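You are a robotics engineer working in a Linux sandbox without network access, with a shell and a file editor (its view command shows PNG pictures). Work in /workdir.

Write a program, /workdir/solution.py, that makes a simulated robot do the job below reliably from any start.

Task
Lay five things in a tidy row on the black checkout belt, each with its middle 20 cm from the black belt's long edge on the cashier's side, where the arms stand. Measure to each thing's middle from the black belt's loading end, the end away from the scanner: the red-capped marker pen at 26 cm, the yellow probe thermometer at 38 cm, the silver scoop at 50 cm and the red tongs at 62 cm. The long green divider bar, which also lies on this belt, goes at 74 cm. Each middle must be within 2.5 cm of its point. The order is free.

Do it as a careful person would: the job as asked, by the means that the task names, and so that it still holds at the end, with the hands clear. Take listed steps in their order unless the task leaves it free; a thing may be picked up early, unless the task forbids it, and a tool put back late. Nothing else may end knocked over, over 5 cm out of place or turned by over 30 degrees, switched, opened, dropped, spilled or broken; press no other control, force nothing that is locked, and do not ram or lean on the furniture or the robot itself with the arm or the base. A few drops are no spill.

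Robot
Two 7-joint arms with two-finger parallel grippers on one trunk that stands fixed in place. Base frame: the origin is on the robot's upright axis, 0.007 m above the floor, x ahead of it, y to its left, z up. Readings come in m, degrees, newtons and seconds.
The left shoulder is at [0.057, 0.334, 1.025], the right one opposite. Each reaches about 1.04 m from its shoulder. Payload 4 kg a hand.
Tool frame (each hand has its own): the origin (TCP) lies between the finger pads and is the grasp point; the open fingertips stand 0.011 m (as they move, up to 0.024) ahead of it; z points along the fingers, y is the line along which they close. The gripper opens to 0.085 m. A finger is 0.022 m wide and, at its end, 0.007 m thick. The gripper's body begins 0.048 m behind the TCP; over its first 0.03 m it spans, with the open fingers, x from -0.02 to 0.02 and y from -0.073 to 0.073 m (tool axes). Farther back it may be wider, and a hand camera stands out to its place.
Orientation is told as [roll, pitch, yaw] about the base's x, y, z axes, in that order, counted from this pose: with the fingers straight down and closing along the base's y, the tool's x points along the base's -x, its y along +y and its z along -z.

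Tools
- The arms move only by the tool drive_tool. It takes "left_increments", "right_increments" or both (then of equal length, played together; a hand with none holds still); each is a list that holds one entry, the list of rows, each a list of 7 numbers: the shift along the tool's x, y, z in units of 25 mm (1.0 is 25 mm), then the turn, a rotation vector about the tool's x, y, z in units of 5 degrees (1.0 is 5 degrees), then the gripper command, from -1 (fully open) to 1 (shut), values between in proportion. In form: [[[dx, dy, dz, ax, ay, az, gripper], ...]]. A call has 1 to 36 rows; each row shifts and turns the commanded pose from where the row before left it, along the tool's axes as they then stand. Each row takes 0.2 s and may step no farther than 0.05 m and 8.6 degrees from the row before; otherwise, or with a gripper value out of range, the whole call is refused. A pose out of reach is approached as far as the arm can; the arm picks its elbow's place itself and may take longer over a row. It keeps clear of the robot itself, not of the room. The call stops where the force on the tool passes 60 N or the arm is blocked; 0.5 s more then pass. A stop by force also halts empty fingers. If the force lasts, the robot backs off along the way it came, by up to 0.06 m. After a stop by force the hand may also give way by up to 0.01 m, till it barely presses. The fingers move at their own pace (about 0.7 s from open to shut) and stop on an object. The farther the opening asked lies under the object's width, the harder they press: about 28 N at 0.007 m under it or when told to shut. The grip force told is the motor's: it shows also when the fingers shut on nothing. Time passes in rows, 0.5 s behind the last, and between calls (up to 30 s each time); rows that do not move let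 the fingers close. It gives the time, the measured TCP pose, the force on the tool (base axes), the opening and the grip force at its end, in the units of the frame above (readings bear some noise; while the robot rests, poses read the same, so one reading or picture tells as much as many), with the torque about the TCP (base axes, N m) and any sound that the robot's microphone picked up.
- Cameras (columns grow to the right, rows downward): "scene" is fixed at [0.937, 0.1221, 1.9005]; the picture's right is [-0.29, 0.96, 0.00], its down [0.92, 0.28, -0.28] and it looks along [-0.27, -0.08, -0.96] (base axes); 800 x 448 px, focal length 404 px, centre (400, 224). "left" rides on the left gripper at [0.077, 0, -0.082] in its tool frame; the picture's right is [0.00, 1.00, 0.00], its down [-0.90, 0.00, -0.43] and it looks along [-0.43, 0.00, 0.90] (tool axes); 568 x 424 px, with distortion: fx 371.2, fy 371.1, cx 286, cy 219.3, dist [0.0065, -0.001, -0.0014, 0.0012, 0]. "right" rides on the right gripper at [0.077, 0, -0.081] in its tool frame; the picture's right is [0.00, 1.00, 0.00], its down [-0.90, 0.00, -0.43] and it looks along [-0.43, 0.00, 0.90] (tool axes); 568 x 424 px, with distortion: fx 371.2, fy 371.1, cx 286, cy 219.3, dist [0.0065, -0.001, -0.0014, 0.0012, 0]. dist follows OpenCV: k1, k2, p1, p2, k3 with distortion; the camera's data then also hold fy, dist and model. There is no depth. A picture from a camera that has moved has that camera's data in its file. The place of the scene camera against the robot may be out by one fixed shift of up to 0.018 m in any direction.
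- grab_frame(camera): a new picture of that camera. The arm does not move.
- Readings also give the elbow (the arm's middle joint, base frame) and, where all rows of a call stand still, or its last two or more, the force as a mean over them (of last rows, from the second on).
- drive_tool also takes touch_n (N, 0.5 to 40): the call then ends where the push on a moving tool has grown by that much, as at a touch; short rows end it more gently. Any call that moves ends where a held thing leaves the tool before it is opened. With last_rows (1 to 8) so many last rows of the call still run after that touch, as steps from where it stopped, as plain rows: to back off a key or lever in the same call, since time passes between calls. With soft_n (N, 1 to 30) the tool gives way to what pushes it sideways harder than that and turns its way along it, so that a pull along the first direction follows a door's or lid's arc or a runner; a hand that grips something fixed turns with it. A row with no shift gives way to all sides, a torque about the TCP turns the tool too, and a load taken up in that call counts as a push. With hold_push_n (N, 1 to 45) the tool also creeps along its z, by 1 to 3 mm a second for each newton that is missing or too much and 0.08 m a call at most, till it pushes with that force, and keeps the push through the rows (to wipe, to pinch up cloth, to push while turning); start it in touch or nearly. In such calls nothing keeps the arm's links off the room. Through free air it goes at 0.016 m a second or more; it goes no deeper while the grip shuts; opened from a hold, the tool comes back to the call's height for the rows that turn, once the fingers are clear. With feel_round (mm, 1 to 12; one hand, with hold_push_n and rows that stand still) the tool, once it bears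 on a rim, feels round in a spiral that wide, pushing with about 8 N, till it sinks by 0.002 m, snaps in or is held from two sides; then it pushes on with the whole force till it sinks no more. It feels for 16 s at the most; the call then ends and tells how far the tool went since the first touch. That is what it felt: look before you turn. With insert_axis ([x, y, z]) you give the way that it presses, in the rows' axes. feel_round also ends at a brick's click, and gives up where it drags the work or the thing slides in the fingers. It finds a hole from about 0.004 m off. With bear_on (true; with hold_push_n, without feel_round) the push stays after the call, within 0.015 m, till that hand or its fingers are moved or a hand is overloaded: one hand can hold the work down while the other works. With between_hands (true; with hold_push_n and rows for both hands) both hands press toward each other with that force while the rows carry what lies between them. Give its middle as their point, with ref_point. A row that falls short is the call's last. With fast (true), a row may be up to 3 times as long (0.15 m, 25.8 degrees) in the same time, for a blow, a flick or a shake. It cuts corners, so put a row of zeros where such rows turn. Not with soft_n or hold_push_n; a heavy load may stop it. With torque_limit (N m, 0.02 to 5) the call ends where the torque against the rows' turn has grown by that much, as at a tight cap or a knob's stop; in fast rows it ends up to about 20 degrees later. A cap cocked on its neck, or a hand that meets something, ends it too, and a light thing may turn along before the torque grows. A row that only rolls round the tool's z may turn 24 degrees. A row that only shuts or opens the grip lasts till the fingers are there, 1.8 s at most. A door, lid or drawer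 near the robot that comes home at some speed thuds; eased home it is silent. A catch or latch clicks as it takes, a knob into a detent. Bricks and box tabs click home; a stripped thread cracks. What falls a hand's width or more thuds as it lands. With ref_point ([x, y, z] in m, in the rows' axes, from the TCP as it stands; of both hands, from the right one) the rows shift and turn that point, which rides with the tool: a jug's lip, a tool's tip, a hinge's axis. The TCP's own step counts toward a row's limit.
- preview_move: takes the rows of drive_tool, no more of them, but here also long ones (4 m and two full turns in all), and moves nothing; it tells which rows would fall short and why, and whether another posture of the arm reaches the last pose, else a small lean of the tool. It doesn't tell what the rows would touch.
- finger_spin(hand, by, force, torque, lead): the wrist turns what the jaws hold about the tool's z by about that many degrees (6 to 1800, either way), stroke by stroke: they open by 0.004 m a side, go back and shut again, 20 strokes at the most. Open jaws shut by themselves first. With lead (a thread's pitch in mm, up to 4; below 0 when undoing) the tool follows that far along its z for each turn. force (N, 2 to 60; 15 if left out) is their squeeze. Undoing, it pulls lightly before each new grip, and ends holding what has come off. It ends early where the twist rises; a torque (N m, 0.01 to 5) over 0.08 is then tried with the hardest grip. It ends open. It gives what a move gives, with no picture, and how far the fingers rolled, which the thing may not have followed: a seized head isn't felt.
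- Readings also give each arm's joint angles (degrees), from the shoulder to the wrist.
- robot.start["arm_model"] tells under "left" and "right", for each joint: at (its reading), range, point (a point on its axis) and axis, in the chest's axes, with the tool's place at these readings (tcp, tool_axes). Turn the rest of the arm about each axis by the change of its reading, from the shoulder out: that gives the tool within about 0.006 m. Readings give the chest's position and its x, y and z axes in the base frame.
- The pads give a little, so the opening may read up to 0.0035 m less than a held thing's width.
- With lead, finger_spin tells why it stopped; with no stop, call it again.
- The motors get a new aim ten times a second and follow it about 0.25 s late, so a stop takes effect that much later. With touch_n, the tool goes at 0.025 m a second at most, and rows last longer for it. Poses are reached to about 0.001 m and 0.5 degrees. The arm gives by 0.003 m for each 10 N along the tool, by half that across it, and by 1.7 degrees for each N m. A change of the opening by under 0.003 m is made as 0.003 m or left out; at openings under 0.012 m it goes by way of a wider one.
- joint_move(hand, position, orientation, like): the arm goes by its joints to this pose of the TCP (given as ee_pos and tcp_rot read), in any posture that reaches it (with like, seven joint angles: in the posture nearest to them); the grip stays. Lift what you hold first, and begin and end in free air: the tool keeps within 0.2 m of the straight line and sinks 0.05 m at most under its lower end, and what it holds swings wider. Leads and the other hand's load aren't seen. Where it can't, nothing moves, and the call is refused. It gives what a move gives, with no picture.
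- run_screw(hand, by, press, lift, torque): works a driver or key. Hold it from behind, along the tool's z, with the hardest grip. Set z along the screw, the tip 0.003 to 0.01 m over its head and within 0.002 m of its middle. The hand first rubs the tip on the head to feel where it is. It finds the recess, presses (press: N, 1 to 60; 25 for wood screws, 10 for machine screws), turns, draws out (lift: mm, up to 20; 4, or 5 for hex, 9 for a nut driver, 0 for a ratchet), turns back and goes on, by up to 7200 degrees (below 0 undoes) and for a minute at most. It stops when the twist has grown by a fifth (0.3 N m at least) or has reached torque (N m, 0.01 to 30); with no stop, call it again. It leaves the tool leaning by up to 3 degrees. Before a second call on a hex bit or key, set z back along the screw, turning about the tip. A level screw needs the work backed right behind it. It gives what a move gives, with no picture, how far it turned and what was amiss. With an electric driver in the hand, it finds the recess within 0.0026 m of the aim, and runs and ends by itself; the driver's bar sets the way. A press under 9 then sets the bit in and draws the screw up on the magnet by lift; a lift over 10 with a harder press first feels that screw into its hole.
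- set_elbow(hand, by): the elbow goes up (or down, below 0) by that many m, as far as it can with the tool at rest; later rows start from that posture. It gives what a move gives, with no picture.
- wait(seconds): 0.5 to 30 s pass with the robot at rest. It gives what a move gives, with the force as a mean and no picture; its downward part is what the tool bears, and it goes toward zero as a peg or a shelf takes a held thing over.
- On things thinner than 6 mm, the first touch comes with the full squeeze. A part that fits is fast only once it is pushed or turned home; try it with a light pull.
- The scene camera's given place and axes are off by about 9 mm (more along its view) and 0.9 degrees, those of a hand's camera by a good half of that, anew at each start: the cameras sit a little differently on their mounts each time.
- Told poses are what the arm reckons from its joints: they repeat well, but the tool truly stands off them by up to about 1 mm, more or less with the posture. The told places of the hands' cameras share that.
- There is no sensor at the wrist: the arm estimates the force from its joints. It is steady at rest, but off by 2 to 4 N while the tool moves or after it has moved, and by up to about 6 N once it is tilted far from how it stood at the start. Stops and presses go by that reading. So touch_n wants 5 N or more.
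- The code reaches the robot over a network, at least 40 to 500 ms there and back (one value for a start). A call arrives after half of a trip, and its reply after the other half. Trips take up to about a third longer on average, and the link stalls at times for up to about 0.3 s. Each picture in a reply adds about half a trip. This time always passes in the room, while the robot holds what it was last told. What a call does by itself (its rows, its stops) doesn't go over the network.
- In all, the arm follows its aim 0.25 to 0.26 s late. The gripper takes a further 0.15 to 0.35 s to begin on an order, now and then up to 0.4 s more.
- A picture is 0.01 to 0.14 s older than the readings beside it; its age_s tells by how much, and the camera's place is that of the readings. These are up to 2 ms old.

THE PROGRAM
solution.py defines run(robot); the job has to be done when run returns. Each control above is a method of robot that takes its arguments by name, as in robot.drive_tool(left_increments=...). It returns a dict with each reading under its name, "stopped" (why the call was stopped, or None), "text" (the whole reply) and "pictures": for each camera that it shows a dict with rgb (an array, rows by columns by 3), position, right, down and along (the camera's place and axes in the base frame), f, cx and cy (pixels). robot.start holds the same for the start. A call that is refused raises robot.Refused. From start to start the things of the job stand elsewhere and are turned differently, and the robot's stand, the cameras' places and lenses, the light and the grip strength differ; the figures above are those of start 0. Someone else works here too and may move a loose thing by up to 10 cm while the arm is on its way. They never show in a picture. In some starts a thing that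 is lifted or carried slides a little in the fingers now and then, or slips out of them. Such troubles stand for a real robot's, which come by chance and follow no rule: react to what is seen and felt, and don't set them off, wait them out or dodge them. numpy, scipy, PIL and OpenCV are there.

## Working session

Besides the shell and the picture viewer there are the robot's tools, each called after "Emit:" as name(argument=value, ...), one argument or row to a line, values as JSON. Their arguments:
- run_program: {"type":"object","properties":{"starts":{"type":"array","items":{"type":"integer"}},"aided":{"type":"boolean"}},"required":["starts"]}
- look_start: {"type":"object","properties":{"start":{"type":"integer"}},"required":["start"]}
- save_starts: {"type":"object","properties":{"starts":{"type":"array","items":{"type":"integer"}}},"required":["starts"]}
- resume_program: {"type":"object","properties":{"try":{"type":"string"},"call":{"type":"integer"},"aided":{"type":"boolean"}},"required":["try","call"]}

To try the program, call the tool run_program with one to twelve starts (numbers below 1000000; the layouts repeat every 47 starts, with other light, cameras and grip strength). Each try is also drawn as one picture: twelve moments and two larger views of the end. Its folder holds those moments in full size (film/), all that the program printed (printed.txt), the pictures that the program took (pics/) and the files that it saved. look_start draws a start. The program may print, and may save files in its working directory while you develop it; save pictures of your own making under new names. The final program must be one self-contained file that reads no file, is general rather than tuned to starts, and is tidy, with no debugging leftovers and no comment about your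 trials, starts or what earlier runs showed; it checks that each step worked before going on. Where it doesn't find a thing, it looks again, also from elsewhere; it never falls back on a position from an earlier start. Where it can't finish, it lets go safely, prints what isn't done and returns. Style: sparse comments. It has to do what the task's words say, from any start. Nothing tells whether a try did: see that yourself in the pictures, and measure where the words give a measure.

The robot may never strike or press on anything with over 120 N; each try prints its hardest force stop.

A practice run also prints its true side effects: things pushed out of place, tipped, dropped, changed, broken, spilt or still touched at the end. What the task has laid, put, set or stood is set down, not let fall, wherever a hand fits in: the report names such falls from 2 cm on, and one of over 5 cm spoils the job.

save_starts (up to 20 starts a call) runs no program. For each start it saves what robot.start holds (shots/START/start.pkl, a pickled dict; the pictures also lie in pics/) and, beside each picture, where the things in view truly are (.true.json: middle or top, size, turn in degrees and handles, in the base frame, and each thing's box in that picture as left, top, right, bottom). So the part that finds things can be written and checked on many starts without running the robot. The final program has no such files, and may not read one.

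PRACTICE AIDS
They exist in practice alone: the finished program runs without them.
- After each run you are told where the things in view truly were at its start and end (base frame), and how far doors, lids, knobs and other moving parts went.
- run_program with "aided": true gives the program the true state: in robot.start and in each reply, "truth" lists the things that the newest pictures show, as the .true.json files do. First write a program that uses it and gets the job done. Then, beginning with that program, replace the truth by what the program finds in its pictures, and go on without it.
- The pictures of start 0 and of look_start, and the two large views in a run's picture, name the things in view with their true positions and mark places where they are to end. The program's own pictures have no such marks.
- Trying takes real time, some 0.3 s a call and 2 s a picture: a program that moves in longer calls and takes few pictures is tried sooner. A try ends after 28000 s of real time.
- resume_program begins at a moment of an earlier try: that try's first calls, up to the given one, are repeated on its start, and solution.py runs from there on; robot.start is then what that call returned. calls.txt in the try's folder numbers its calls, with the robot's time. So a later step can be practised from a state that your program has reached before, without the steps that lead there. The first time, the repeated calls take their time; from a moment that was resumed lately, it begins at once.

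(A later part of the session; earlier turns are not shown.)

```bash
cd /workdir && cat src/h_job.py src/z_debug.py dev/ev.py dev/ed.py
```

```text
# ---------------------------------------------------------------- the job

GOOD_OFFSET, GOOD_TURN = 0.010, np.radians(8)
ALLOWED_OFFSET = 0.025
TRIES_EACH = 8


class Job:
    def __init__(self, robot):
        self.robot = robot
        self.arms = [Arm(robot, "right"), Arm(robot, "left")]
        self.belt = None
        self.lies = {}
        self.bystanders = np.zeros((0, 3))
        self.tries = dict.fromkeys(KINDS, 0)
        self.failed = []
        self.holding = None

    # ---- getting about

    def park(self, arm):
        if arm.parked:
            return
        arm.rise((self.belt.height if self.belt else COUNTER_HEIGHT) + TRAVEL_HEIGHT)
        point = arm.shoulder + [0.44, 0.1 * np.sign(arm.shoulder[1]), 0.2]
        axes = attitude(0, np.radians(25))
        facing = arm.axes[:, 1] @ axes[:, 1] > -0.3
        arm.parked = (facing and arm.move(point, axes, FULL_OPEN)) or arm.swing(point, axes)

    def travel(self, arm, point, axes, opening=FULL_OPEN):
        """Takes the empty hand to a pose over the belt, above everything that lies on it."""
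        for other in self.arms:
            if other is not arm:
                self.park(other)
        safe = self.belt.height + TRAVEL_HEIGHT
        if np.linalg.norm((point - arm.point)[:2]) > 0.1:
            arm.rise(safe)
        if arm.move(point, axes, opening):
            return
        arm.rise(safe + 0.05)
        above = point + UP * max(0, safe + 0.05 - point[2])
        while arm.stretch(above, axes) > arm.FARTHEST - 0.02:
            above = above + 0.01 * heading(yaw_of(arm.shoulder - above))
        if not (arm.swing(above, axes) and arm.move(point, axes, opening)):
            raise Trouble(f"the {arm.side} hand did not reach its pose")

    def viewpoints(self, target, distance, arms):
        """(arm, point, axes) from which the hand camera looks well down on the target."""
        options = []
        for arm, turn, degrees, scale in itertools.product(arms, range(-60, 61, 15), range(5, 75, 5),
                                                           (1.0, 0.85, 1.2, 1.5)):
            axes = attitude(self.belt.outward + np.radians(turn), np.radians(degrees))
            sight = axes @ arm.mount[1] @ [0, -0.1, 0.995]
            point = target - scale * distance * sight - axes @ arm.mount[0]
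            cost = 2 * arm.strain(point, axes) + 22 * (1 + sight[2]) + (turn / 20) ** 2 \
                + 8 * abs(scale - 1) + 0.4 * arm.parked
            if cost < np.inf and point[2] > self.belt.height + TRAVEL_HEIGHT - 0.02:
                options.append((cost, arm, point, axes))
        return [option[1:] for option in sorted(options, key=lambda option: option[0])]

    def look(self, target, distance, arm=None):
        for viewer, point, axes in self.viewpoints(target, distance, [arm] if arm else self.arms)[:13:6]:
            with contextlib.suppress(Trouble):
                self.travel(viewer, point, axes)
                return viewer.view()
        raise Trouble("no hand camera gets a view of that part of the belt")

    # ---- the belt

    def find_belt(self):
        for arm in self.arms:
            self.park(arm)
        scene = View(self.robot.grab_frame(camera="scene")["pictures"]["scene"])
        self.belt = rough_belt([scene]) or rough_belt([scene] + [arm.view() for arm in self.arms])
        if self.belt is None:
            raise Trouble("the belt was not found")
        views = [self.look(self.belt.point(self.belt.measure(arm.shoulder)[0], 0.03), 0.38, arm)
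                 for arm in self.arms[::-1]]
        self.fit_edge(views, 0.08)

        # The cashier's side has the broad ledge, and seen from there the belt runs to the left.
        beside = [speckle(view, self.belt, self.belt.measure(view.origin)[0] + np.array([-0.25, 0.25]),
                          (-0.092, -0.064)) for view in views]
        from_cashier = np.mean(beside) < 0.015
        for run in (1, -1) if from_cashier else (-1, 1):
            self.belt = replace(self.belt, run=run)
            if corner := self.find_loading_end(min(views, key=lambda view: self.belt.measure(view.origin)[0])):
                break
        else:
            raise Trouble("the belt's loading end was not found")
        if run < 0 and not from_cashier:
            self.belt = replace(self.belt, row=BELT_WIDTH - ROW_FROM_EDGE)

        self.fit_edge(views + [corner], 0.03)
        survey = self.survey()
        self.feel_height(survey)
        self.fit_edge(views + [corner], 0.03)
        self.fit_end(corner)
        for view in survey:
            self.take_in(view)

    def fit_edge(self, views, reach):
        points = np.vstack([near_edge_points(view, self.belt, reach) for view in views])
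        self.belt = with_near_edge(self.belt, points)

    def fit_end(self, view):
        station = end_station(view, self.belt)
        if station is not None:
            self.belt = replace(self.belt, corner=self.belt.point(station, 0.0))
        return station is not None

    def find_loading_end(self, view):
        """Follows the belt back to its end. Gives a view of the corner if the floor,
        and not the scanner's plate, lies beyond."""
        along = self.belt.measure(view.origin)[0]
        with contextlib.suppress(Trouble):
            for _ in range(6):
                if self.fit_end(view):
                    for across, distance in ((0.08, 0.32), (0.14, 0.40)):
                        corner = self.look(self.belt.point(0.02, across), distance)
                        if self.fit_end(corner):
                            beyond = speckle(corner, self.belt, (-0.2, -0.11), (0.0, 0.3))
                            return corner if beyond > 0.015 else None
                    along = self.belt.measure(view.origin)[0]
                along -= 0.18
                view = self.look(self.belt.point(along, 0.12), 0.42)
        return None

    def feel_height(self, survey):
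        """Touches a bare spot of the belt with shut fingers."""
        spots = []
        for view, along, across, degrees in itertools.product(survey, np.arange(0.1, 1.2, 0.04),
                                                              (0.12, 0.18), (10, 25, 40)):
            spot, axes = self.belt.point(along, across), attitude(self.belt.outward, np.radians(degrees))
            patch = spot + lattice(*[np.linspace(-0.08, 0.08, 33)] * 2, [0])[None] @ self.belt.axes
            doubt = 1 - view.sample(view.masks["bare"], patch).mean()
            spots += [(300 * doubt + arm.strain(spot + 0.05 * UP, axes) + degrees / 30 + 0.5 * arm.parked,
                       arm, spot, axes) for arm in self.arms]
        _, arm, spot, axes = min(spots, key=lambda entry: entry[0])
        self.travel(arm, spot + TRAVEL_HEIGHT * UP, axes, 0.0)
        drop = -tip_ahead(0) * axes[2, 2] + PAD_HALF * axes[2, 0]
        heights = []
        for _ in range(4):
            if arm.move(spot - 0.03 * UP, step=0.004, touch_n=6) or not arm.reading["stopped"]:
                break
            heights.append(arm.point[2] - drop)
            arm.move(arm.aim + 0.01 * UP)
            if len(heights) > 1 and abs(heights[-1] - heights[-2]) < 0.0015:
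                self.belt = replace(self.belt, corner=np.array([*self.belt.corner[:2], heights[-1]]))
                self.lies = {kind: Lie(np.array([*lie.point[:2], heights[-1]]), lie.yaw)
                             for kind, lie in self.lies.items()}
                return arm.rise(self.belt.height + TRAVEL_HEIGHT)
        raise Trouble("the belt's surface was not felt")

    # ---- keeping track of the things

    def take_in(self, view):
        """Updates every thing that this picture shows well, or shows to be gone."""
        view.sort_colours(self.belt)
        seen = set()
        for kind in KINDS:
            known = self.lies.get(kind)
            share = view.sample(view.masks["usable"], known.place(kind.skin)[None]).mean() if known else 0
            found = refine(view, kind, known) if share > 0.5 else None
            if found and found.score < 0.6:
                del self.lies[kind]
            if kind not in self.lies or (share > 0.9 and not found.sure):
                found = search(view, kind, self.belt)
            if found and found.sure:
                self.lies[kind] = found.lie
                seen.add(kind)
        self.note_bystanders(view)
        return seen

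    def note_bystanders(self, view):
        """Whatever else stands on the belt, taken to be as tall as a small carton."""
        grid = self.belt.point(*np.meshgrid(np.arange(0, BELT_LENGTH, 0.006),
                                            np.arange(0, BELT_WIDTH, 0.006)), BYSTANDER_HEIGHT / 2)
        found = cv2.morphologyEx(view.sample(view.masks["blue"], grid), cv2.MORPH_OPEN, np.ones((3, 3)))
        kept = self.bystanders
        if len(kept):
            kept = kept[view.sample(view.masks["usable"], kept[None] - UP * BYSTANDER_HEIGHT / 2)[0] < 0.5]
        self.bystanders = np.vstack([kept, grid[found > 0.5] + UP * BYSTANDER_HEIGHT / 2])

    def survey(self, around=0.0):
        """Looks along the belt, nearest to `around` first, till every thing is found."""
        views = []
        for first, across, distance in ((0.35, 0.27, 0.5), (0.2, 0.16, 0.42), (0.3, 0.36, 0.42)):
            for along in sorted(np.arange(first, 1.45, 0.3), key=lambda along: abs(along - around)):
                if len(self.lies) == len(KINDS):
                    return views
                with contextlib.suppress(Trouble):
                    view = self.look(self.belt.point(along, across), distance)
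                    self.take_in(view)
                    views.append(view)
        return views

    def observe(self, kind, arm=None):
        """Takes a fresh look at the whole thing; searches for it if it is not where it was."""
        last = self.lies[kind].point
        for distance in (max(0.27, 1.2 * kind.length), 0.48):
            with contextlib.suppress(Trouble):
                if kind in self.take_in(self.look(last, distance, arm)):
                    return
            arm = None
        self.lies.pop(kind, None)
        self.survey(self.belt.measure(last)[0])
        if kind not in self.lies:
            raise Trouble(f"the {kind.name} was not found")

    # ---- planning

    def goal(self, kind):
        yaw = self.belt.outward + np.pi * (abs(wrap(self.lies[kind].yaw - self.belt.outward)) > np.pi / 2)
        return Lie(self.belt.point(kind.station, self.belt.row) - about_up(yaw) @ kind.middle, yaw)

    def offset(self, kind):
        return np.linalg.norm(self.lies[kind].point - self.goal(kind).point)

    def in_place(self, kind):
        if kind not in self.lies:
            return False
        slack = 1.0 if self.tries[kind] < 4 else 1.5
        turn = abs(wrap(self.lies[kind].yaw - self.goal(kind).yaw))
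        return self.offset(kind) < slack * GOOD_OFFSET and turn < slack * GOOD_TURN

    def obstacles(self, kind):
        rails = lattice(np.arange(0, BELT_LENGTH, 0.006), [-0.004, BELT_WIDTH + 0.004], [GUARD_HEIGHT])
        others = [lie.place(other.skin) for other, lie in self.lies.items() if other is not kind]
        return np.vstack([self.belt.point(*rails.T), self.bystanders, *others])

    def is_free(self, kind, lie):
        return height_in_way(kind, [lie], self.obstacles(kind), 0.012) == 0

    def choose_grip(self, kind, source, target):
        def earlier_failures(grip):
            return sum(other is kind and bad.arm is grip.arm and bad.hold.at == grip.hold.at
                       and abs(bad.tilt - grip.tilt) < 0.1 for other, bad in self.failed)

        grips = [(cost + 1.5 * earlier_failures(grip), grip)
                 for cost, grip in reachable_grips(self.arms, kind, source, target, self.belt.outward)]
        return best_grip(sorted(grips, key=lambda entry: entry[0]), kind, source, target,
                         self.obstacles(kind))

    def spare_places(self, kind, near):
        goal, nearest = self.goal(kind), max(0.14, kind.length / 2 + 0.04)
        places = [Lie(self.belt.point(along, across), goal.yaw)
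                  for along in np.arange(0.12, 1.4, 0.04) for across in (nearest, nearest + 0.06)]
        obstacles = self.obstacles(kind)
        return (lie for lie in sorted(places, key=lambda lie: np.linalg.norm(lie.point - near))
                if height_in_way(kind, [lie], obstacles, 0.03) == 0)

    def next_stop(self, kind):
        """The goal itself, or a place on the way from which a better grip or the other arm goes on."""
        source, goal = self.lies[kind], self.goal(kind)
        best = (self.choose_grip(kind, source, goal)[0], goal)
        direct = reachable_grips(self.arms, kind, source, goal, self.belt.outward)
        if not direct or direct[0][0] > 5:
            middle = np.mean([arm.shoulder for arm in self.arms], axis=0)
            for near in (middle, (source.point + goal.point) / 2):
                for stop in itertools.islice(self.spare_places(kind, near), 6):
                    cost = 3 + self.choose_grip(kind, source, stop)[0]
                    if cost < best[0] and (cost := cost + self.choose_grip(kind, stop, goal)[0]) < best[0]:
                        best = (cost, stop)
        return best[1] if best[0] < np.inf else None

    def out_of_the_way(self, kind):
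        source = self.lies[kind]
        row = np.vstack([self.goal(other).place(other.skin) for other in self.lies if other is not kind])
        places = (lie for lie in self.spare_places(kind, source.point)
                  if height_in_way(kind, [lie], row, 0.03) == 0
                  and np.linalg.norm(lie.point - source.point) > 0.04)
        return next((lie for lie in itertools.islice(places, 12) if self.choose_grip(kind, source, lie)[1]),
                    None)

    def next_move(self):
        waiting = [kind for kind in KINDS
                   if kind in self.lies and not self.in_place(kind) and self.tries[kind] < TRIES_EACH]
        waiting.sort(key=lambda kind: self.tries[kind] // 4)
        for kind in waiting:
            if self.is_free(kind, self.goal(kind)) and (target := self.next_stop(kind)):
                return kind, target
        for kind in waiting[::-1]:
            body = self.lies[kind].place(kind.skin)
            hinders = any(height_in_way(other, [self.goal(other), self.lies[other]], body, 0.03)
                          for other in waiting if other is not kind)
            if hinders and (target := self.out_of_the_way(kind)):
                return kind, target
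        return None

    def route(self, kind, source, target):
        """The lies through which to carry the thing, and how high."""
        inward = self.belt.axes[1] * np.sign(BELT_WIDTH / 2 - self.belt.measure(target.point)[1])
        room = self.belt.margin(target.place(kind.skin)).min()
        last = Lie(target.point + inward * max(0, 0.035 - room), target.yaw)
        legs = self.belt.axes[:2] * (self.belt.axes[:2] @ (last.point - source.point))[:, None]
        obstacles, options = self.obstacles(kind), []
        for stops in [[last]] + [[Lie(source.point + leg, source.yaw), last] for leg in legs]:
            swept = [lie for pair in itertools.pairwise([source, *stops]) for lie in between(*pair)[1:]]
            options.append((stops, max(CARRY_HEIGHT, height_in_way(kind, swept, obstacles, 0.006) + 0.012)))
        return min(options, key=lambda option: option[1])

    # ---- handling

    def pick(self, kind, target):
        """Grips the thing where it is seen to lie just then."""
        _, grip = self.choose_grip(kind, self.lies[kind], target)
        for _ in range(3):
            if grip is None or not self.is_free(kind, target):
                break
            viewer, before = grip.arm, self.lies[kind]
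            self.observe(kind, viewer)
            source = self.lies[kind]
            _, grip = self.choose_grip(kind, source, target)
            if grip is None or grip.arm is not viewer or np.linalg.norm(source.point - before.point) > 0.03:
                continue
            self.travel(grip.arm, *grip.hover(source), min(grip.opening + 0.02, FULL_OPEN))
            view = grip.arm.view()
            view.sort_colours(self.belt)
            close = refine(view, kind, source)
            if close.score < 0.7 or np.linalg.norm(close.lie.point - source.point) > 0.01 \
                    or abs(wrap(close.lie.yaw - source.yaw)) > np.radians(5):
                continue
            self.lies[kind] = close.lie
            self.close_on(kind, grip)
            return grip
        raise Trouble(f"the {kind.name} or its place is no longer as it was seen")

    def close_on(self, kind, grip):
        arm, (point, axes) = grip.arm, grip.pose(self.lies[kind])
        hover = grip.hover(self.lies[kind])
        arm.move(*hover, grip.opening)
        if not arm.move(point, axes, step=0.005, touch_n=7) and not arm.is_at(point, axes, 0.003):
            fault = "the fingers were stopped on their way down to"
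        else:
            arm.set_fingers(0.0)
            if abs(arm.opening - grip.hold.squeezed) < 0.007:
                self.holding = (grip, point[2])
                return
            fault = "the fingers did not close on"
            arm.set_fingers(grip.opening)
        self.failed.append((kind, grip))
        arm.rise(hover[0][2])
        raise Trouble(f"{fault} the {kind.name}")

    def carry(self, kind, grip, target):
        arm, source = grip.arm, self.lies[kind]
        stops, lift = self.route(kind, source, target)
        for lie, step in [(source, 0.012)] + [(stop, 0.025) for stop in stops]:
            arrived = arm.move(*grip.pose(lie, lift), step=step)
            short = (arm.point - grip.pose(lie)[0]) * [1, 1, 0]
            self.lies[kind] = Lie(lie.point + short, lie.yaw)
            if not arrived:
                arm.set_fingers(0.0)
            if arm.opening < grip.hold.squeezed / 2:
                raise Trouble(f"the {kind.name} slipped from the fingers")
            if np.linalg.norm(short) > 0.02:
                self.failed.append((kind, grip))
                raise Trouble(f"the {kind.name} did not get to its place")
        if np.linalg.norm(stops[-1].point - target.point) > 0.002:
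            if not arm.move(*replace(grip, aside=0).pose(target, lift), step=0.005, touch_n=7):
                arm.move(arm.aim + stops[-1].point - target.point)
        self.lies[kind] = target

    def set_down(self):
        """Lowers what is held till the belt bears it, lets go and rises clear."""
        (grip, height), self.holding = self.holding, None
        arm = grip.arm
        if arm.opening > 0.004:
            for force in (6, 9, 12):
                arm.move(np.array([*arm.aim[:2], height - 0.002]), step=0.004, touch_n=force)
                if arm.point[2] < height + 0.004:
                    break
            arm.set_fingers(*np.linspace(arm.opening, max(grip.opening, arm.opening + 0.007), 4)[1:])
        arm.rise(height + HOVER_HEIGHT)

    def shift(self, kind, target):
        self.tries[kind] += 1
        grip = self.pick(kind, target)
        try:
            self.carry(kind, grip, target)
        finally:
            self.set_down()
            self.observe(kind, grip.arm)

    def check_row(self):
        seen = set()
        for kind in (KINDS[3], KINDS[1]):
            with contextlib.suppress(Trouble):
                seen |= self.take_in(self.look(self.belt.point(kind.station + 0.02, self.belt.row), 0.44))
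        for kind in KINDS:
            if kind in self.lies and kind not in seen:
                with contextlib.suppress(Trouble):
                    self.observe(kind)

    def lay_row(self):
        checked = False
        for _ in range(2 * TRIES_EACH * len(KINDS)):
            if move := self.next_move():
                checked = False
                try:
                    self.shift(*move)
                except Trouble as trouble:
                    print(f"Trying again: {trouble}.")
            elif checked:
                return
            else:
                self.check_row()
                checked = True
            self.survey()

    def withdraw(self):
        if self.holding:
            self.set_down()
        for arm in self.arms:
            self.park(arm)

    def report(self):
        for kind in KINDS:
            if kind not in self.lies:
                print(f"Not done: the {kind.name} was not found.")
            else:
                state = "Done" if self.offset(kind) < ALLOWED_OFFSET else "Not done"
                print(f"{state}: the {kind.name} lies {1000 * self.offset(kind):.0f} mm from its point.")


def run(robot):
    job = Job(robot)
    try:
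        job.find_belt()
        job.lay_row()
    except (Trouble, robot.Refused) as trouble:
        print(f"Stopped: {trouble}.")
    finally:
        job.withdraw()
    job.report()


# ======== development only
import pickle, time
_N={'marker pen':0,'probe thermometer':1,'flour scoop':2,'tongs':3,'divider bar':4}
def _lie(t):
    y=np.radians(t['yaw']+(180 if t['name']=='tongs' else 0));p=np.array([*t['centre'][:2],t['foot_top_z'][0]])
    if t['name']=='tongs': p+=.015*heading(y+np.pi/2)
    return Lie(p,y)
_run=run
def run(robot):
    G=globals();log=open('trace.txt','w');V=[];TR={};S={'t':0}
    np.set_printoptions(precision=3,suppress=True,linewidth=200)
    def P(*a): print('%6.1f'%S['t'],*a,file=log,flush=True)
    def note(o):
        for t in o.get('truth') or []:
            old=TR.get(t['name']);TR[t['name']]=t
            if old and 'centre' in t and 'yaw' in t and (np.abs(np.subtract(old['centre'],t['centre'])).max()>.0015 or abs(old['yaw']-t['yaw'])>1 or abs(old['tilt']-t['tilt'])>1): P('      TRUE',t['name'],t['centre'],t['yaw'],t['tilt'])
    class R:
        start=robot.start;Refused=robot.Refused
        def __getattr__(s,n):
            def f(**k):
                try: o=getattr(robot,n)(**k)
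                except robot.Refused as e: P('REFUSED',n,e);raise
                S['t']=o.get('time_s',S['t']);S['n']=S.get('n',0)+1
                h='left' if 'left_increments' in k else 'right' if 'right_increments' in k else k.get('hand')
                if h and h+'_ee_pos' in o: P('   #%d'%S['n'],n[:5],h,o[h+'_ee_pos'],o[h+'_tcp_rot'],'F',o[h+'_contact_force'],'w',o[h+'_gripper_width'],'q',np.round(o[h+'_joint angles']).astype(int),'el',o[h+'_elbow'][2],k.get('touch_n',''),(o['stopped'] or '')[:150],[l for l in o['text'].split('\n') if 'sound' in l or 'short' in l or 'heard' in l] or '')
                note(o);return o
            return f
    note(robot.start)
    def err(kind,lie):
        n=[k for k,i in _N.items() if KINDS[i] is kind][0]
        if n not in TR: return ''
        t=_lie(TR[n]);return 'ERR %.1f %.1f %.1f'%(*((lie.point-t.point)@about_up(t.yaw))[:2]*1000,np.degrees(wrap(lie.yaw-t.yaw,np.pi)))
    def hook(owner,name,after):
        g=getattr(owner,name) if owner else G[name]
        def f(*a,**k):
            t=time.process_time();r=g(*a,**k);after(r,time.process_time()-t,*a,**k);return r
        setattr(owner,name,f) if owner else G.__setitem__(name,f)
    def on_view(v,t,arm):
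        v.id=len(V);V.append(dict(png=cv2.imencode('.png',v.rgb.astype('u1'))[1],origin=v.origin,axes=v.axes,focal=v.focal,centre=v.centre,dist=v.dist,seen=np.packbits(v.seen>0),side=arm.side,truth=dict(TR),tcp=arm.point,R=arm.axes,w=arm.opening))
        P('VIEW',v.id,arm.side)
    hook(Arm,'view',on_view)
    hook(None,'fit_mount',lambda r,t,s,p,a:P('mount',(r[0]-p)*1000,'contrast %.2f'%r[2]))
    hook(None,'speckle',lambda r,t,v,b,al,ac:P('speckle',v.id,ac,'%.4f'%r))
    hook(None,'end_station',lambda r,t,v,b:P('end',v.id,r))
    hook(None,'near_edge_points',lambda r,t,v,b,x:P('edge',v.id,len(r),b.measure(r).mean(0) if len(r) else '','cam',b.measure(v.origin)))
    hook(None,'rough_belt',lambda r,t,v:P('rough',r,'%.1fs'%t))
    hook(None,'refine',lambda r,t,v,k,g:P('refine',v.id,k.name,'%.2f %.2f'%(r.score,r.visible),r.lie.point,'%.1f'%np.degrees(r.lie.yaw),err(k,r.lie) if k in KINDS else ''))
    hook(Job,'next_move',lambda r,t,j:P('NEXT',r and (r[0].name,j.belt.measure(r[1].point)),'%.1fs'%t))
    hook(Job,'route',lambda r,t,j,*a:P('route',len(r[0]),r[1]))
    hook(Job,'choose_grip',lambda r,t,j,k,*a:P('grip',k.name,'%.2f'%r[0],r[1] and (r[1].arm.side,r[1].hold.at,r[1].hold.tip_height,round(np.degrees(r[1].tilt)),r[1].play,r[1].aside),'%.1fs'%t))
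    hook(Job,'__init__',lambda r,t,j,*a:S.__setitem__('job',j))
    hook(Job,'find_belt',lambda r,t,j:P('BELT',j.belt))
    try: _run(R())
    finally:
        b=S['job'].belt
        pickle.dump(dict(views=V,belt=b and (b.corner,b.outward,b.run,b.row),lies={k.name:(l.point,l.yaw) for k,l in S['job'].lies.items()},truth=TR),open('log.pkl','wb'))
import sys,pickle,glob,re,numpy as np,os
np.set_printoptions(precision=1,suppress=True,linewidth=200)
N=['marker pen','probe thermometer','flour scoop','tongs','divider bar']
for d in sorted(glob.glob('runs/*')):
    if int(d[5:8])<int(sys.argv[1]) or not os.path.exists(d+'/log.pkl'): continue
    L=pickle.load(open(d+'/log.pkl','rb'));T=L['truth'];tr=open(d+'/trace.txt').read()
    s=d[5:]
    if T and L['belt']:
        b=T['lane six belt'];a=b['yaw']+90;da=(np.degrees(L['belt'][1])-a+90)%180-90;a=np.radians(a+np.clip(da,-.5,.5))
        v=np.array([np.cos(a),np.sin(a),0]);u=np.array([-v[1],v[0],0]);o=np.array(b['top'])-.82*u-.255*v
        c=L['belt'][0]-o
        s+=' belt(%.0f %.0f %.1f %.1f°)'%(c@u*1e3,c@v*1e3,c[2]*1e3,da)
        for i,n in enumerate(N):
            p=np.array(T[n]['centre'])-o;s+=' | %3.0f %3.0f %2.0f°'%((p@u-.26-.12*i)*1e3,(p@v-.2)*1e3,(T[n]['yaw']-np.degrees(a)+90)%180-90)+(' TILT%d'%T[n]['tilt'] if T[n]['tilt']>2 else '')
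    print(s,'views',len(L['views']),'moves',tr.count('route'),'jm',tr.count('joint '),'spk',re.findall(r'speckle.* (\S+)\n',tr))
    for l in open(d+'/printed.txt'):
        if not l.startswith('Done'): print('     ',l.rstrip()[:200])
def sub(f,a,b):
    f='/workdir/src/'+f
    s=open(f).read();assert s.count(a)==1,(f,a,s.count(a));open(f,'w').write(s.replace(a,b))
```

```bash
cd /workdir && python3 dev/ev.py 8; ls runs/009_start26; grep -n "scoop\|NEXT" runs/009_start26/trace.txt | cut -c1-200 | head -120
```

```text
008_start1 belt(-0 0 -0.3 0.5°) |  -1  -1  0° |   0   2 -0° |  -1  -2  0° |  -7  -1 -0° |   0  -2 -0° views 22 moves 5 jm 2 spk ['0.0000', '0.0000', '0.0901']
      solution.py:778: RuntimeWarning: invalid value encountered in arccos
        cost = 2 * arm.strain(point, axes) + (np.arccos(-sight[2]) / 0.3) ** 2 + (turn / 20) ** 2 \
009_start17 belt(-1 1 -1.3 0.2°) |  -2   0 -0° |  -1   4  1° |  -2  -1  1° |  -8   2 -0° |   0   2 -0° views 23 moves 5 jm 2 spk ['0.0000', '0.0000', '0.1139']
009_start20 belt(-3 -1 -0.2 0.4°) |  -6  -1 -0° |  -3   1 -0° |  -5  -4 -0° | -10  -6 -1° |  -3  -0 -0° views 24 moves 5 jm 2 spk ['0.0000', '0.0000', '0.0888']
009_start26 belt(0 -1 -0.5 -0.2°) |  -2  -1  0° |   1  -1  0° |  -4  -3 -1° TILT21 |  -6  -5 -1° |   1   1  0° views 29 moves 7 jm 2 spk ['0.0000', '0.0000', '0.0974']
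      Trying again: the scoop slipped from the fingers.
      Trying again: the scoop slipped from the fingers.
009_start27 belt(1 1 -1.4 -0.6°) |  -1   2 -0° |   1   5 -0° |   2   0  0° |  -6  -6 -2° |   1  -2 -0° views 28 moves 6 jm 2 spk ['0.0000', '0.0000', '0.1020']
009_start34 belt(-0 507 -0.2 -0.3°) |   2  -2  0° |   1   1 -1° |   1   1  0° |  -6  -1 -2° |   1  -2  0° views 27 moves 5 jm 2 spk ['0.0690', '0.0467', '0.0949']
009_start35 belt(1 0 -1.0 -0.3°) |  -1  -1  0° |   1   5  0° |  -0  -1  0° |  -7  -2 -1° |  -0   0 -1° views 24 moves 5 jm 2 spk ['0.0000', '0.0000', '0.0968']
009_start39 belt(2 1 -0.7 0.3°) |   0  -2  1° |   2   3 -0° |   1  -1  1° |  -6  -2 -0° |   1   7 -0° views 24 moves 5 jm 2 spk ['0.0000', '0.0000', '0.1138']
009_start41 belt(0 -1 -1.5 0.0°) |  -1   1  1° |   0   4 -0° |   2   3  2° |  -7  -1 -1° |   1   2  1° views 25 moves 5 jm 2 spk ['0.0000', '0.0000', '0.1124']
009_start43 belt(1 1 -0.3 0.3°) |   1  -1 -0° |   2   3 -0° |   1  -3 -0° |  -7  -1 -2° |   1  -0 -0° views 23 moves 5 jm 2 spk ['0.0000', '0.0000', '0.0871']
009_start44 belt(0 1 -0.2 0.5°) |  -0   1  0° |   1   6  0° |   3  -2  0° |  -6  -2 -0° |   1   3  0° views 30 moves 7 jm 2 spk ['0.0000', '0.0000', '0.0564']
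      Trying again: the marker pen slipped from the fingers.
      Trying again: the probe thermometer slipped from the fingers.
009_start5 belt(-1 -0 -0.6 0.4°) |  -1  -0  1° |  -0   4  1° |  -2  -1 -0° |  -9  -0 -1° |  -0  -1  1° views 24 moves 5 jm 2 spk ['0.0000', '0.0000', '0.1070']
009_start6 belt(1 -1 -0.5 0.3°) |  -1   0  1° |  -0   4  1° |  -1  -3 -0° |  -6  -3 -0° |   1  -1 -0° views 25 moves 5 jm 2 spk ['0.0000', '0.0000', '0.0631']
calls.txt
film
film.png
log.pkl
pics
printed.txt
solution.py
trace.txt
32:  34.0 refine 4 scoop 0.97 0.92 [ 0.773 -0.006  0.885] -3.1 ERR 2.9 2.5 -0.1
40:  41.8 refine 5 scoop 0.99 1.00 [ 0.771 -0.006  0.885] -3.1 ERR 0.9 2.5 -0.1
56:  64.3 refine 4 scoop 0.97 0.92 [ 0.772 -0.006  0.886] -3.1 ERR 1.7 2.5 -0.1
59:  64.3 refine 5 scoop 0.99 1.00 [ 0.77  -0.005  0.886] -3.1 ERR -0.3 2.5 -0.1
64:  64.3 NEXT ('marker pen', array([0.26, 0.2 , 0.  ])) 0.3s
70:  67.8 refine 6 scoop 0.98 0.70 [ 0.772 -0.01   0.886] -0.6 ERR 1.6 -1.5 2.4
91:  91.0 NEXT ('probe thermometer', array([0.38, 0.2 , 0.  ])) 0.0s
116: 116.9 grip scoop 0.05 ('right', -0.01, 0.014, 30, 0.01, 0) 0.0s
117: 116.9 NEXT ('scoop', array([0.5, 0.2, 0. ])) 0.0s
118: 116.9 grip scoop 0.05 ('right', -0.01, 0.014, 30, 0.01, 0) 0.0s
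121: 120.2 refine 12 scoop 0.99 1.00 [ 0.771 -0.007  0.886] -3.6 ERR 0.5 1.3 -0.6
122: 120.2 grip scoop 0.05 ('right', -0.01, 0.014, 30, 0.01, 0) 0.0s
125: 122.6 refine 13 scoop 0.99 0.83 [ 0.773 -0.007  0.886] -3.6 ERR 2.5 1.3 -0.6
129: 129.0       TRUE flour scoop [0.77, -0.007, 0.907] -3.0 4
132: 130.9       TRUE flour scoop [0.77, -0.004, 0.907] -3.0 1
137: 135.6 refine 14 scoop 0.99 1.00 [ 0.771 -0.001  0.886] -3.1 ERR 0.9 1.8 -0.1
138: 135.6 grip scoop 0.05 ('right', -0.01, 0.014, 30, 0.01, 0) 0.0s
139: 135.6 NEXT ('scoop', array([0.5, 0.2, 0. ])) 0.0s
140: 135.6 grip scoop 0.05 ('right', -0.01, 0.014, 30, 0.01, 0) 0.0s
143: 137.6 refine 15 scoop 0.99 1.00 [ 0.771 -0.001  0.886] -3.1 ERR 0.9 1.8 -0.1
144: 137.6 grip scoop 0.05 ('right', -0.01, 0.014, 30, 0.01, 0) 0.0s
147: 140.1 refine 16 scoop 0.99 0.83 [ 0.773 -0.001  0.886] -3.1 ERR 2.9 1.8 -0.1
151: 146.4       TRUE flour scoop [0.77, -0.002, 0.907] -3.0 2
154: 148.9       TRUE flour scoop [0.765, -0.032, 0.909] -1.0 14
157: 151.6       TRUE flour scoop [0.765, -0.032, 0.933] -1.0 14
159: 153.5       TRUE flour scoop [0.75, 0.003, 0.908] 3.0 19
160: 153.5       TRUE flour scoop [0.75, 0.005, 0.908] 3.0 23
162: 153.5 refine 17 scoop 0.99 1.00 [0.75  0.007 0.886] 3.4 ERR 0.2 1.9 0.4
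163: 153.5 grip scoop 0.00 ('right', -0.01, 0.014, 25, 0.01, 0) 0.0s
164: 153.5 NEXT ('scoop', array([0.5, 0.2, 0. ])) 0.0s
165: 153.5 grip scoop 0.00 ('right', -0.01, 0.014, 25, 0.01, 0) 0.0s
167: 155.7       TRUE flour scoop [0.75, 0.004, 0.907] 3.0 21
169: 155.7 refine 18 scoop 0.99 1.00 [0.75  0.007 0.886] 3.4 ERR 0.3 2.9 0.4
170: 155.7 grip scoop 0.00 ('right', -0.01, 0.014, 25, 0.01, 0) 0.0s
173: 158.1 refine 19 scoop 0.99 0.88 [0.752 0.007 0.886] 3.4 ERR 2.3 2.9 0.4
179: 167.1       TRUE flour scoop [0.75, 0.002, 0.937] 3.0 21
181: 169.4       TRUE flour scoop [0.753, -0.099, 0.936] -4.0 21
183: 172.2       TRUE flour scoop [0.752, -0.1, 0.908] -4.0 21
189: 178.4 refine 20 scoop 0.98 1.00 [ 0.753 -0.096  0.886] -3.2 ERR 1.1 2.8 0.8
191: 178.4 NEXT ('tongs', array([0.627, 0.2  , 0.   ])) 0.0s
218: 211.9 refine 23 scoop 0.98 1.00 [ 0.753 -0.094  0.886] -4.7 ERR 1.1 4.8 -0.7
221: 211.9 NEXT ('divider bar', array([0.74, 0.2 , 0.  ])) 0.0s
247: 243.6 refine 26 scoop 0.97 1.00 [ 0.752 -0.094  0.886] -4.7 ERR -0.1 4.8 -0.7
250: 243.6 NEXT None 0.0s
254: 246.2 refine 27 scoop 0.97 1.00 [ 0.752 -0.094  0.886] -4.2 ERR -0.1 4.8 -0.2
262: 253.5 refine 28 scoop 0.99 1.00 [ 0.754 -0.096  0.886] -3.2 ERR 1.9 2.8 0.8
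264: 253.5 NEXT None 0.0s
```

```bash
cd /workdir && sed -n 116,192p runs/009_start26/trace.txt | cut -c1-330
```

```text
 116.9 grip scoop 0.05 ('right', -0.01, 0.014, 30, 0.01, 0) 0.0s
 116.9 NEXT ('scoop', array([0.5, 0.2, 0. ])) 0.0s
 116.9 grip scoop 0.05 ('right', -0.01, 0.014, 30, 0.01, 0) 0.0s
 120.2    #53 drive right [0.7135, 0.0006, 1.0411] [-0.3, 24.7, 176.4] F [1.8, -0.1, 1.4] w 0.0853 q [ 32  47  -3  40  17  72 -39] el 1.3102   
 120.2 VIEW 12 right
 120.2 refine 12 scoop 0.99 1.00 [ 0.771 -0.007  0.886] -3.6 ERR 0.5 1.3 -0.6
 120.2 grip scoop 0.05 ('right', -0.01, 0.014, 30, 0.01, 0) 0.0s
 122.6    #55 drive right [0.758, -0.0058, 0.9561] [0.0, 29.9, 176.4] F [1.0, 0.2, 0.1] w 0.0853 q [ 31  52  -2  50  22  56 -44] el 1.2859   
 122.6 VIEW 13 right
 122.6 refine 13 scoop 0.99 0.83 [ 0.773 -0.007  0.886] -3.6 ERR 2.5 1.3 -0.6
 124.5    #57 drive right [0.7597, -0.0055, 0.9564] [0.0, 29.9, 176.3] F [0.9, -0.4, -0.6] w 0.0853 q [ 31  52  -2  49  22  56 -44] el 1.2839   
 126.9    #58 drive right [0.7595, -0.0055, 0.9174] [0.0, 29.9, 176.4] F [1.2, -0.1, 1.1] w 0.0853 q [ 31  54  -1  53  23  50 -46] el 1.2751 7  
 129.0    #59 drive right [0.7593, -0.0055, 0.9192] [-0.1, 30.0, 176.3] F [1.6, -0.3, 2.6] w 0.0735 q [ 31  53  -1  53  23  51 -46] el 1.276   
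 129.0       TRUE flour scoop [0.77, -0.007, 0.907] -3.0 4
 129.0 route 1 0.03
 130.9    #60 drive right [0.7592, -0.0065, 0.9482] [-0.1, 29.9, 176.3] F [-0.6, 2.3, -0.5] w 0.0623 q [ 31  52  -2  50  22  54 -44] el 1.2831  stopped in row 6 (right hand): the held thing left the tool; the commanded pose is now the measured one 
 130.9       TRUE flour scoop [0.77, -0.004, 0.907] -3.0 1
 132.0    #61 drive right [0.7592, -0.0065, 0.9482] [-0.1, 29.9, 176.3] F [-0.7, 2.3, -0.6] w 0.0 q [ 31  52  -2  50  22  54 -44] el 1.2831   
 133.6    #62 drive right [0.7592, -0.0062, 0.9701] [-0.1, 30.0, 176.3] F [-0.3, 1.8, 0.5] w 0.0 q [ 31  51  -2  48  22  58 -43] el 1.288   
 135.6    #63 drive right [0.7151, -0.0017, 1.0415] [-0.1, 25.0, 176.9] F [0.2, -0.1, -2.0] w 0.0853 q [ 31  47  -4  41  18  72 -39] el 1.3109   
 135.6 VIEW 14 right
 135.6 refine 14 scoop 0.99 1.00 [ 0.771 -0.001  0.886] -3.1 ERR 0.9 1.8 -0.1
 135.6 grip scoop 0.05 ('right', -0.01, 0.014, 30, 0.01, 0) 0.0s
 135.6 NEXT ('scoop', array([0.5, 0.2, 0. ])) 0.0s
 135.6 grip scoop 0.05 ('right', -0.01, 0.014, 30, 0.01, 0) 0.0s
 137.6    #65 drive right [0.7008, 0.0053, 1.0352] [0.3, 29.9, 177.1] F [0.2, 1.0, 0.7] w 0.0853 q [ 34  42  -2  53  22  62 -45] el 1.335   
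 137.6 VIEW 15 right
 137.6 refine 15 scoop 0.99 1.00 [ 0.771 -0.001  0.886] -3.1 ERR 0.9 1.8 -0.1
 137.6 grip scoop 0.05 ('right', -0.01, 0.014, 30, 0.01, 0) 0.0s
 140.1    #67 drive right [0.7574, -0.0004, 0.9559] [-0.2, 30.1, 176.7] F [1.0, 1.7, 0.3] w 0.0853 q [ 31  52  -1  50  22  55 -44] el 1.2849   
 140.1 VIEW 16 right
 140.1 refine 16 scoop 0.99 0.83 [ 0.773 -0.001  0.886] -3.1 ERR 2.9 1.8 -0.1
 142.1    #69 drive right [0.7597, -0.0002, 0.9559] [-0.2, 30.1, 176.8] F [0.4, 1.5, 0.5] w 0.0853 q [ 31  52  -1  49  22  56 -44] el 1.2831   
 144.4    #70 drive right [0.7593, -0.0005, 0.918] [-0.1, 30.1, 176.8] F [1.5, -0.8, 0.5] w 0.0853 q [ 32  54   0  53  22  50 -46] el 1.2741 7  
 146.4    #71 drive right [0.7591, -0.0009, 0.9179] [-0.1, 30.1, 176.7] F [0.5, -1.3, 0.4] w 0.0735 q [ 32  54   0  53  22  50 -46] el 1.2751   
 146.4       TRUE flour scoop [0.77, -0.002, 0.907] -3.0 2
 146.4 route 1 0.03
 148.9    #72 drive right [0.7594, -0.0014, 0.9461] [0.1, 29.9, 176.9] F [0.7, 1.1, 0.2] w 0.0025 q [ 31  53  -1  50  21  55 -44] el 1.2811  stopped in row 6 (right hand): the held thing left the tool; the commanded pose is now the measured one 
 148.9       TRUE flour scoop [0.765, -0.032, 0.909] -1.0 14
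 150.0    #73 drive right [0.7595, -0.0014, 0.9459] [0.0, 30.0, 176.9] F [1.4, 1.0, 0.3] w 0.0028 q [ 31  52  -1  50  21  54 -44] el 1.2811   
 151.6    #74 drive right [0.7592, -0.0012, 0.9698] [0.0, 30.0, 176.9] F [0.8, -0.9, -2.2] w 0.0028 q [ 31  52  -1  47  21  58 -42] el 1.2852   
 151.6       TRUE flour scoop [0.765, -0.032, 0.933] -1.0 14
 153.5    #75 drive right [0.702, 0.0043, 1.0359] [0.0, 30.1, 176.9] F [1.3, -1.5, -0.9] w 0.0853 q [ 35  42  -1  54  21  61 -45] el 1.3358   
 153.5       TRUE flour scoop [0.75, 0.003, 0.908] 3.0 19
 153.5       TRUE flour scoop [0.75, 0.005, 0.908] 3.0 23
 153.5 VIEW 17 right
 153.5 refine 17 scoop 0.99 1.00 [0.75  0.007 0.886] 3.4 ERR 0.2 1.9 0.4
 153.5 grip scoop 0.00 ('right', -0.01, 0.014, 25, 0.01, 0) 0.0s
 153.5 NEXT ('scoop', array([0.5, 0.2, 0. ])) 0.0s
 153.5 grip scoop 0.00 ('right', -0.01, 0.014, 25, 0.01, 0) 0.0s
 155.7    #77 drive right [0.6925, 0.0129, 1.0414] [0.1, 25.1, 176.9] F [-1.0, 0.9, -0.6] w 0.0853 q [ 34  45  -2  45  18  71 -42] el 1.3219   
 155.7       TRUE flour scoop [0.75, 0.004, 0.907] 3.0 21
 155.7 VIEW 18 right
 155.7 refine 18 scoop 0.99 1.00 [0.75  0.007 0.886] 3.4 ERR 0.3 2.9 0.4
 155.7 grip scoop 0.00 ('right', -0.01, 0.014, 25, 0.01, 0) 0.0s
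 158.1    #79 drive right [0.7371, 0.0055, 0.9558] [0.2, 25.0, -176.8] F [-1.4, -0.2, 0.8] w 0.0853 q [ 29  51  -4  48  18  59 -35] el 1.288   
 158.1 VIEW 19 right
 158.1 refine 19 scoop 0.99 0.88 [0.752 0.007 0.886] 3.4 ERR 2.3 2.9 0.4
 160.2    #81 drive right [0.7385, 0.0059, 0.9549] [0.2, 25.0, -176.8] F [-1.2, 0.7, 0.0] w 0.0853 q [ 29  52  -4  48  18  59 -34] el 1.2861   
 162.5    #82 drive right [0.7389, 0.0059, 0.9178] [0.2, 25.1, -176.8] F [1.2, 0.1, 0.5] w 0.0853 q [ 30  53  -4  52  18  54 -36] el 1.278 7  
 165.1    #83 drive right [0.7384, 0.0068, 0.9182] [-0.2, 25.1, -176.6] F [-0.8, 0.4, 3.4] w 0.0732 q [ 29  53  -4  52  18  54 -36] el 1.28   
 165.1 route 1 0.03
 167.1    #84 drive right [0.7393, 0.0059, 0.9479] [-0.2, 25.1, -176.6] F [1.3, -1.2, -1.5] w 0.0732 q [ 29  52  -4  49  17  58 -34] el 1.286   
 167.1       TRUE flour scoop [0.75, 0.002, 0.937] 3.0 21
 169.4    #85 drive right [0.7419, -0.0942, 0.9473] [-0.2, 24.8, 176.9] F [-0.2, -0.4, -0.9] w 0.0732 q [ 22  46  -3  61  16  52 -35] el 1.3181   
 169.4       TRUE flour scoop [0.753, -0.099, 0.936] -4.0 21
 172.2    #86 drive right [0.7417, -0.0947, 0.918] [-0.1, 24.9, 176.9] F [2.6, -0.5, 2.0] w 0.0732 q [ 23  47  -2  64  17  48 -36] el 1.3109 6 stopped in row 8 (right hand): the force on the tool changed by as much as was asked; the commanded pose now lies on the row's line, as far along as t 
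 172.2       TRUE flour scoop [0.752, -0.1, 0.908] -4.0 21
 174.5    #87 drive right [0.7418, -0.0947, 0.9183] [-0.1, 24.9, 176.9] F [3.0, -1.1, 1.0] w 0.0849 q [ 23  47  -2  64  17  48 -36] el 1.311   
 176.4    #88 drive right [0.7418, -0.0944, 0.9701] [-0.1, 24.9, 176.9] F [-0.3, -0.7, 0.1] w 0.0849 q [ 22  45  -3  58  16  55 -34] el 1.3232   
 178.4    #89 drive right [0.7103, -0.0896, 1.0455] [-0.2, 20.0, 176.8] F [1.2, 2.1, 1.5] w 0.0849 q [ 22  42  -4  48  13  72 -30] el 1.3361   
 178.4 VIEW 20 right
 178.4 refine 20 probe thermometer 0.99 0.73 [ 0.746 -0.213  0.886] -3.7 ERR -1.6 1.1 -0.7
 178.4 refine 20 scoop 0.98 1.00 [ 0.753 -0.096  0.886] -3.2 ERR 1.1 2.8 0.8
 178.4 grip tongs 0.64 ('left', 0.01, 0.003, 40, 0.01, 0) 0.0s
 178.4 NEXT ('tongs', array([0.627, 0.2  , 0.   ])) 0.0s
 178.4 grip tongs 0.64 ('left', 0.01, 0.003, 40, 0.01, 0) 0.0s
```

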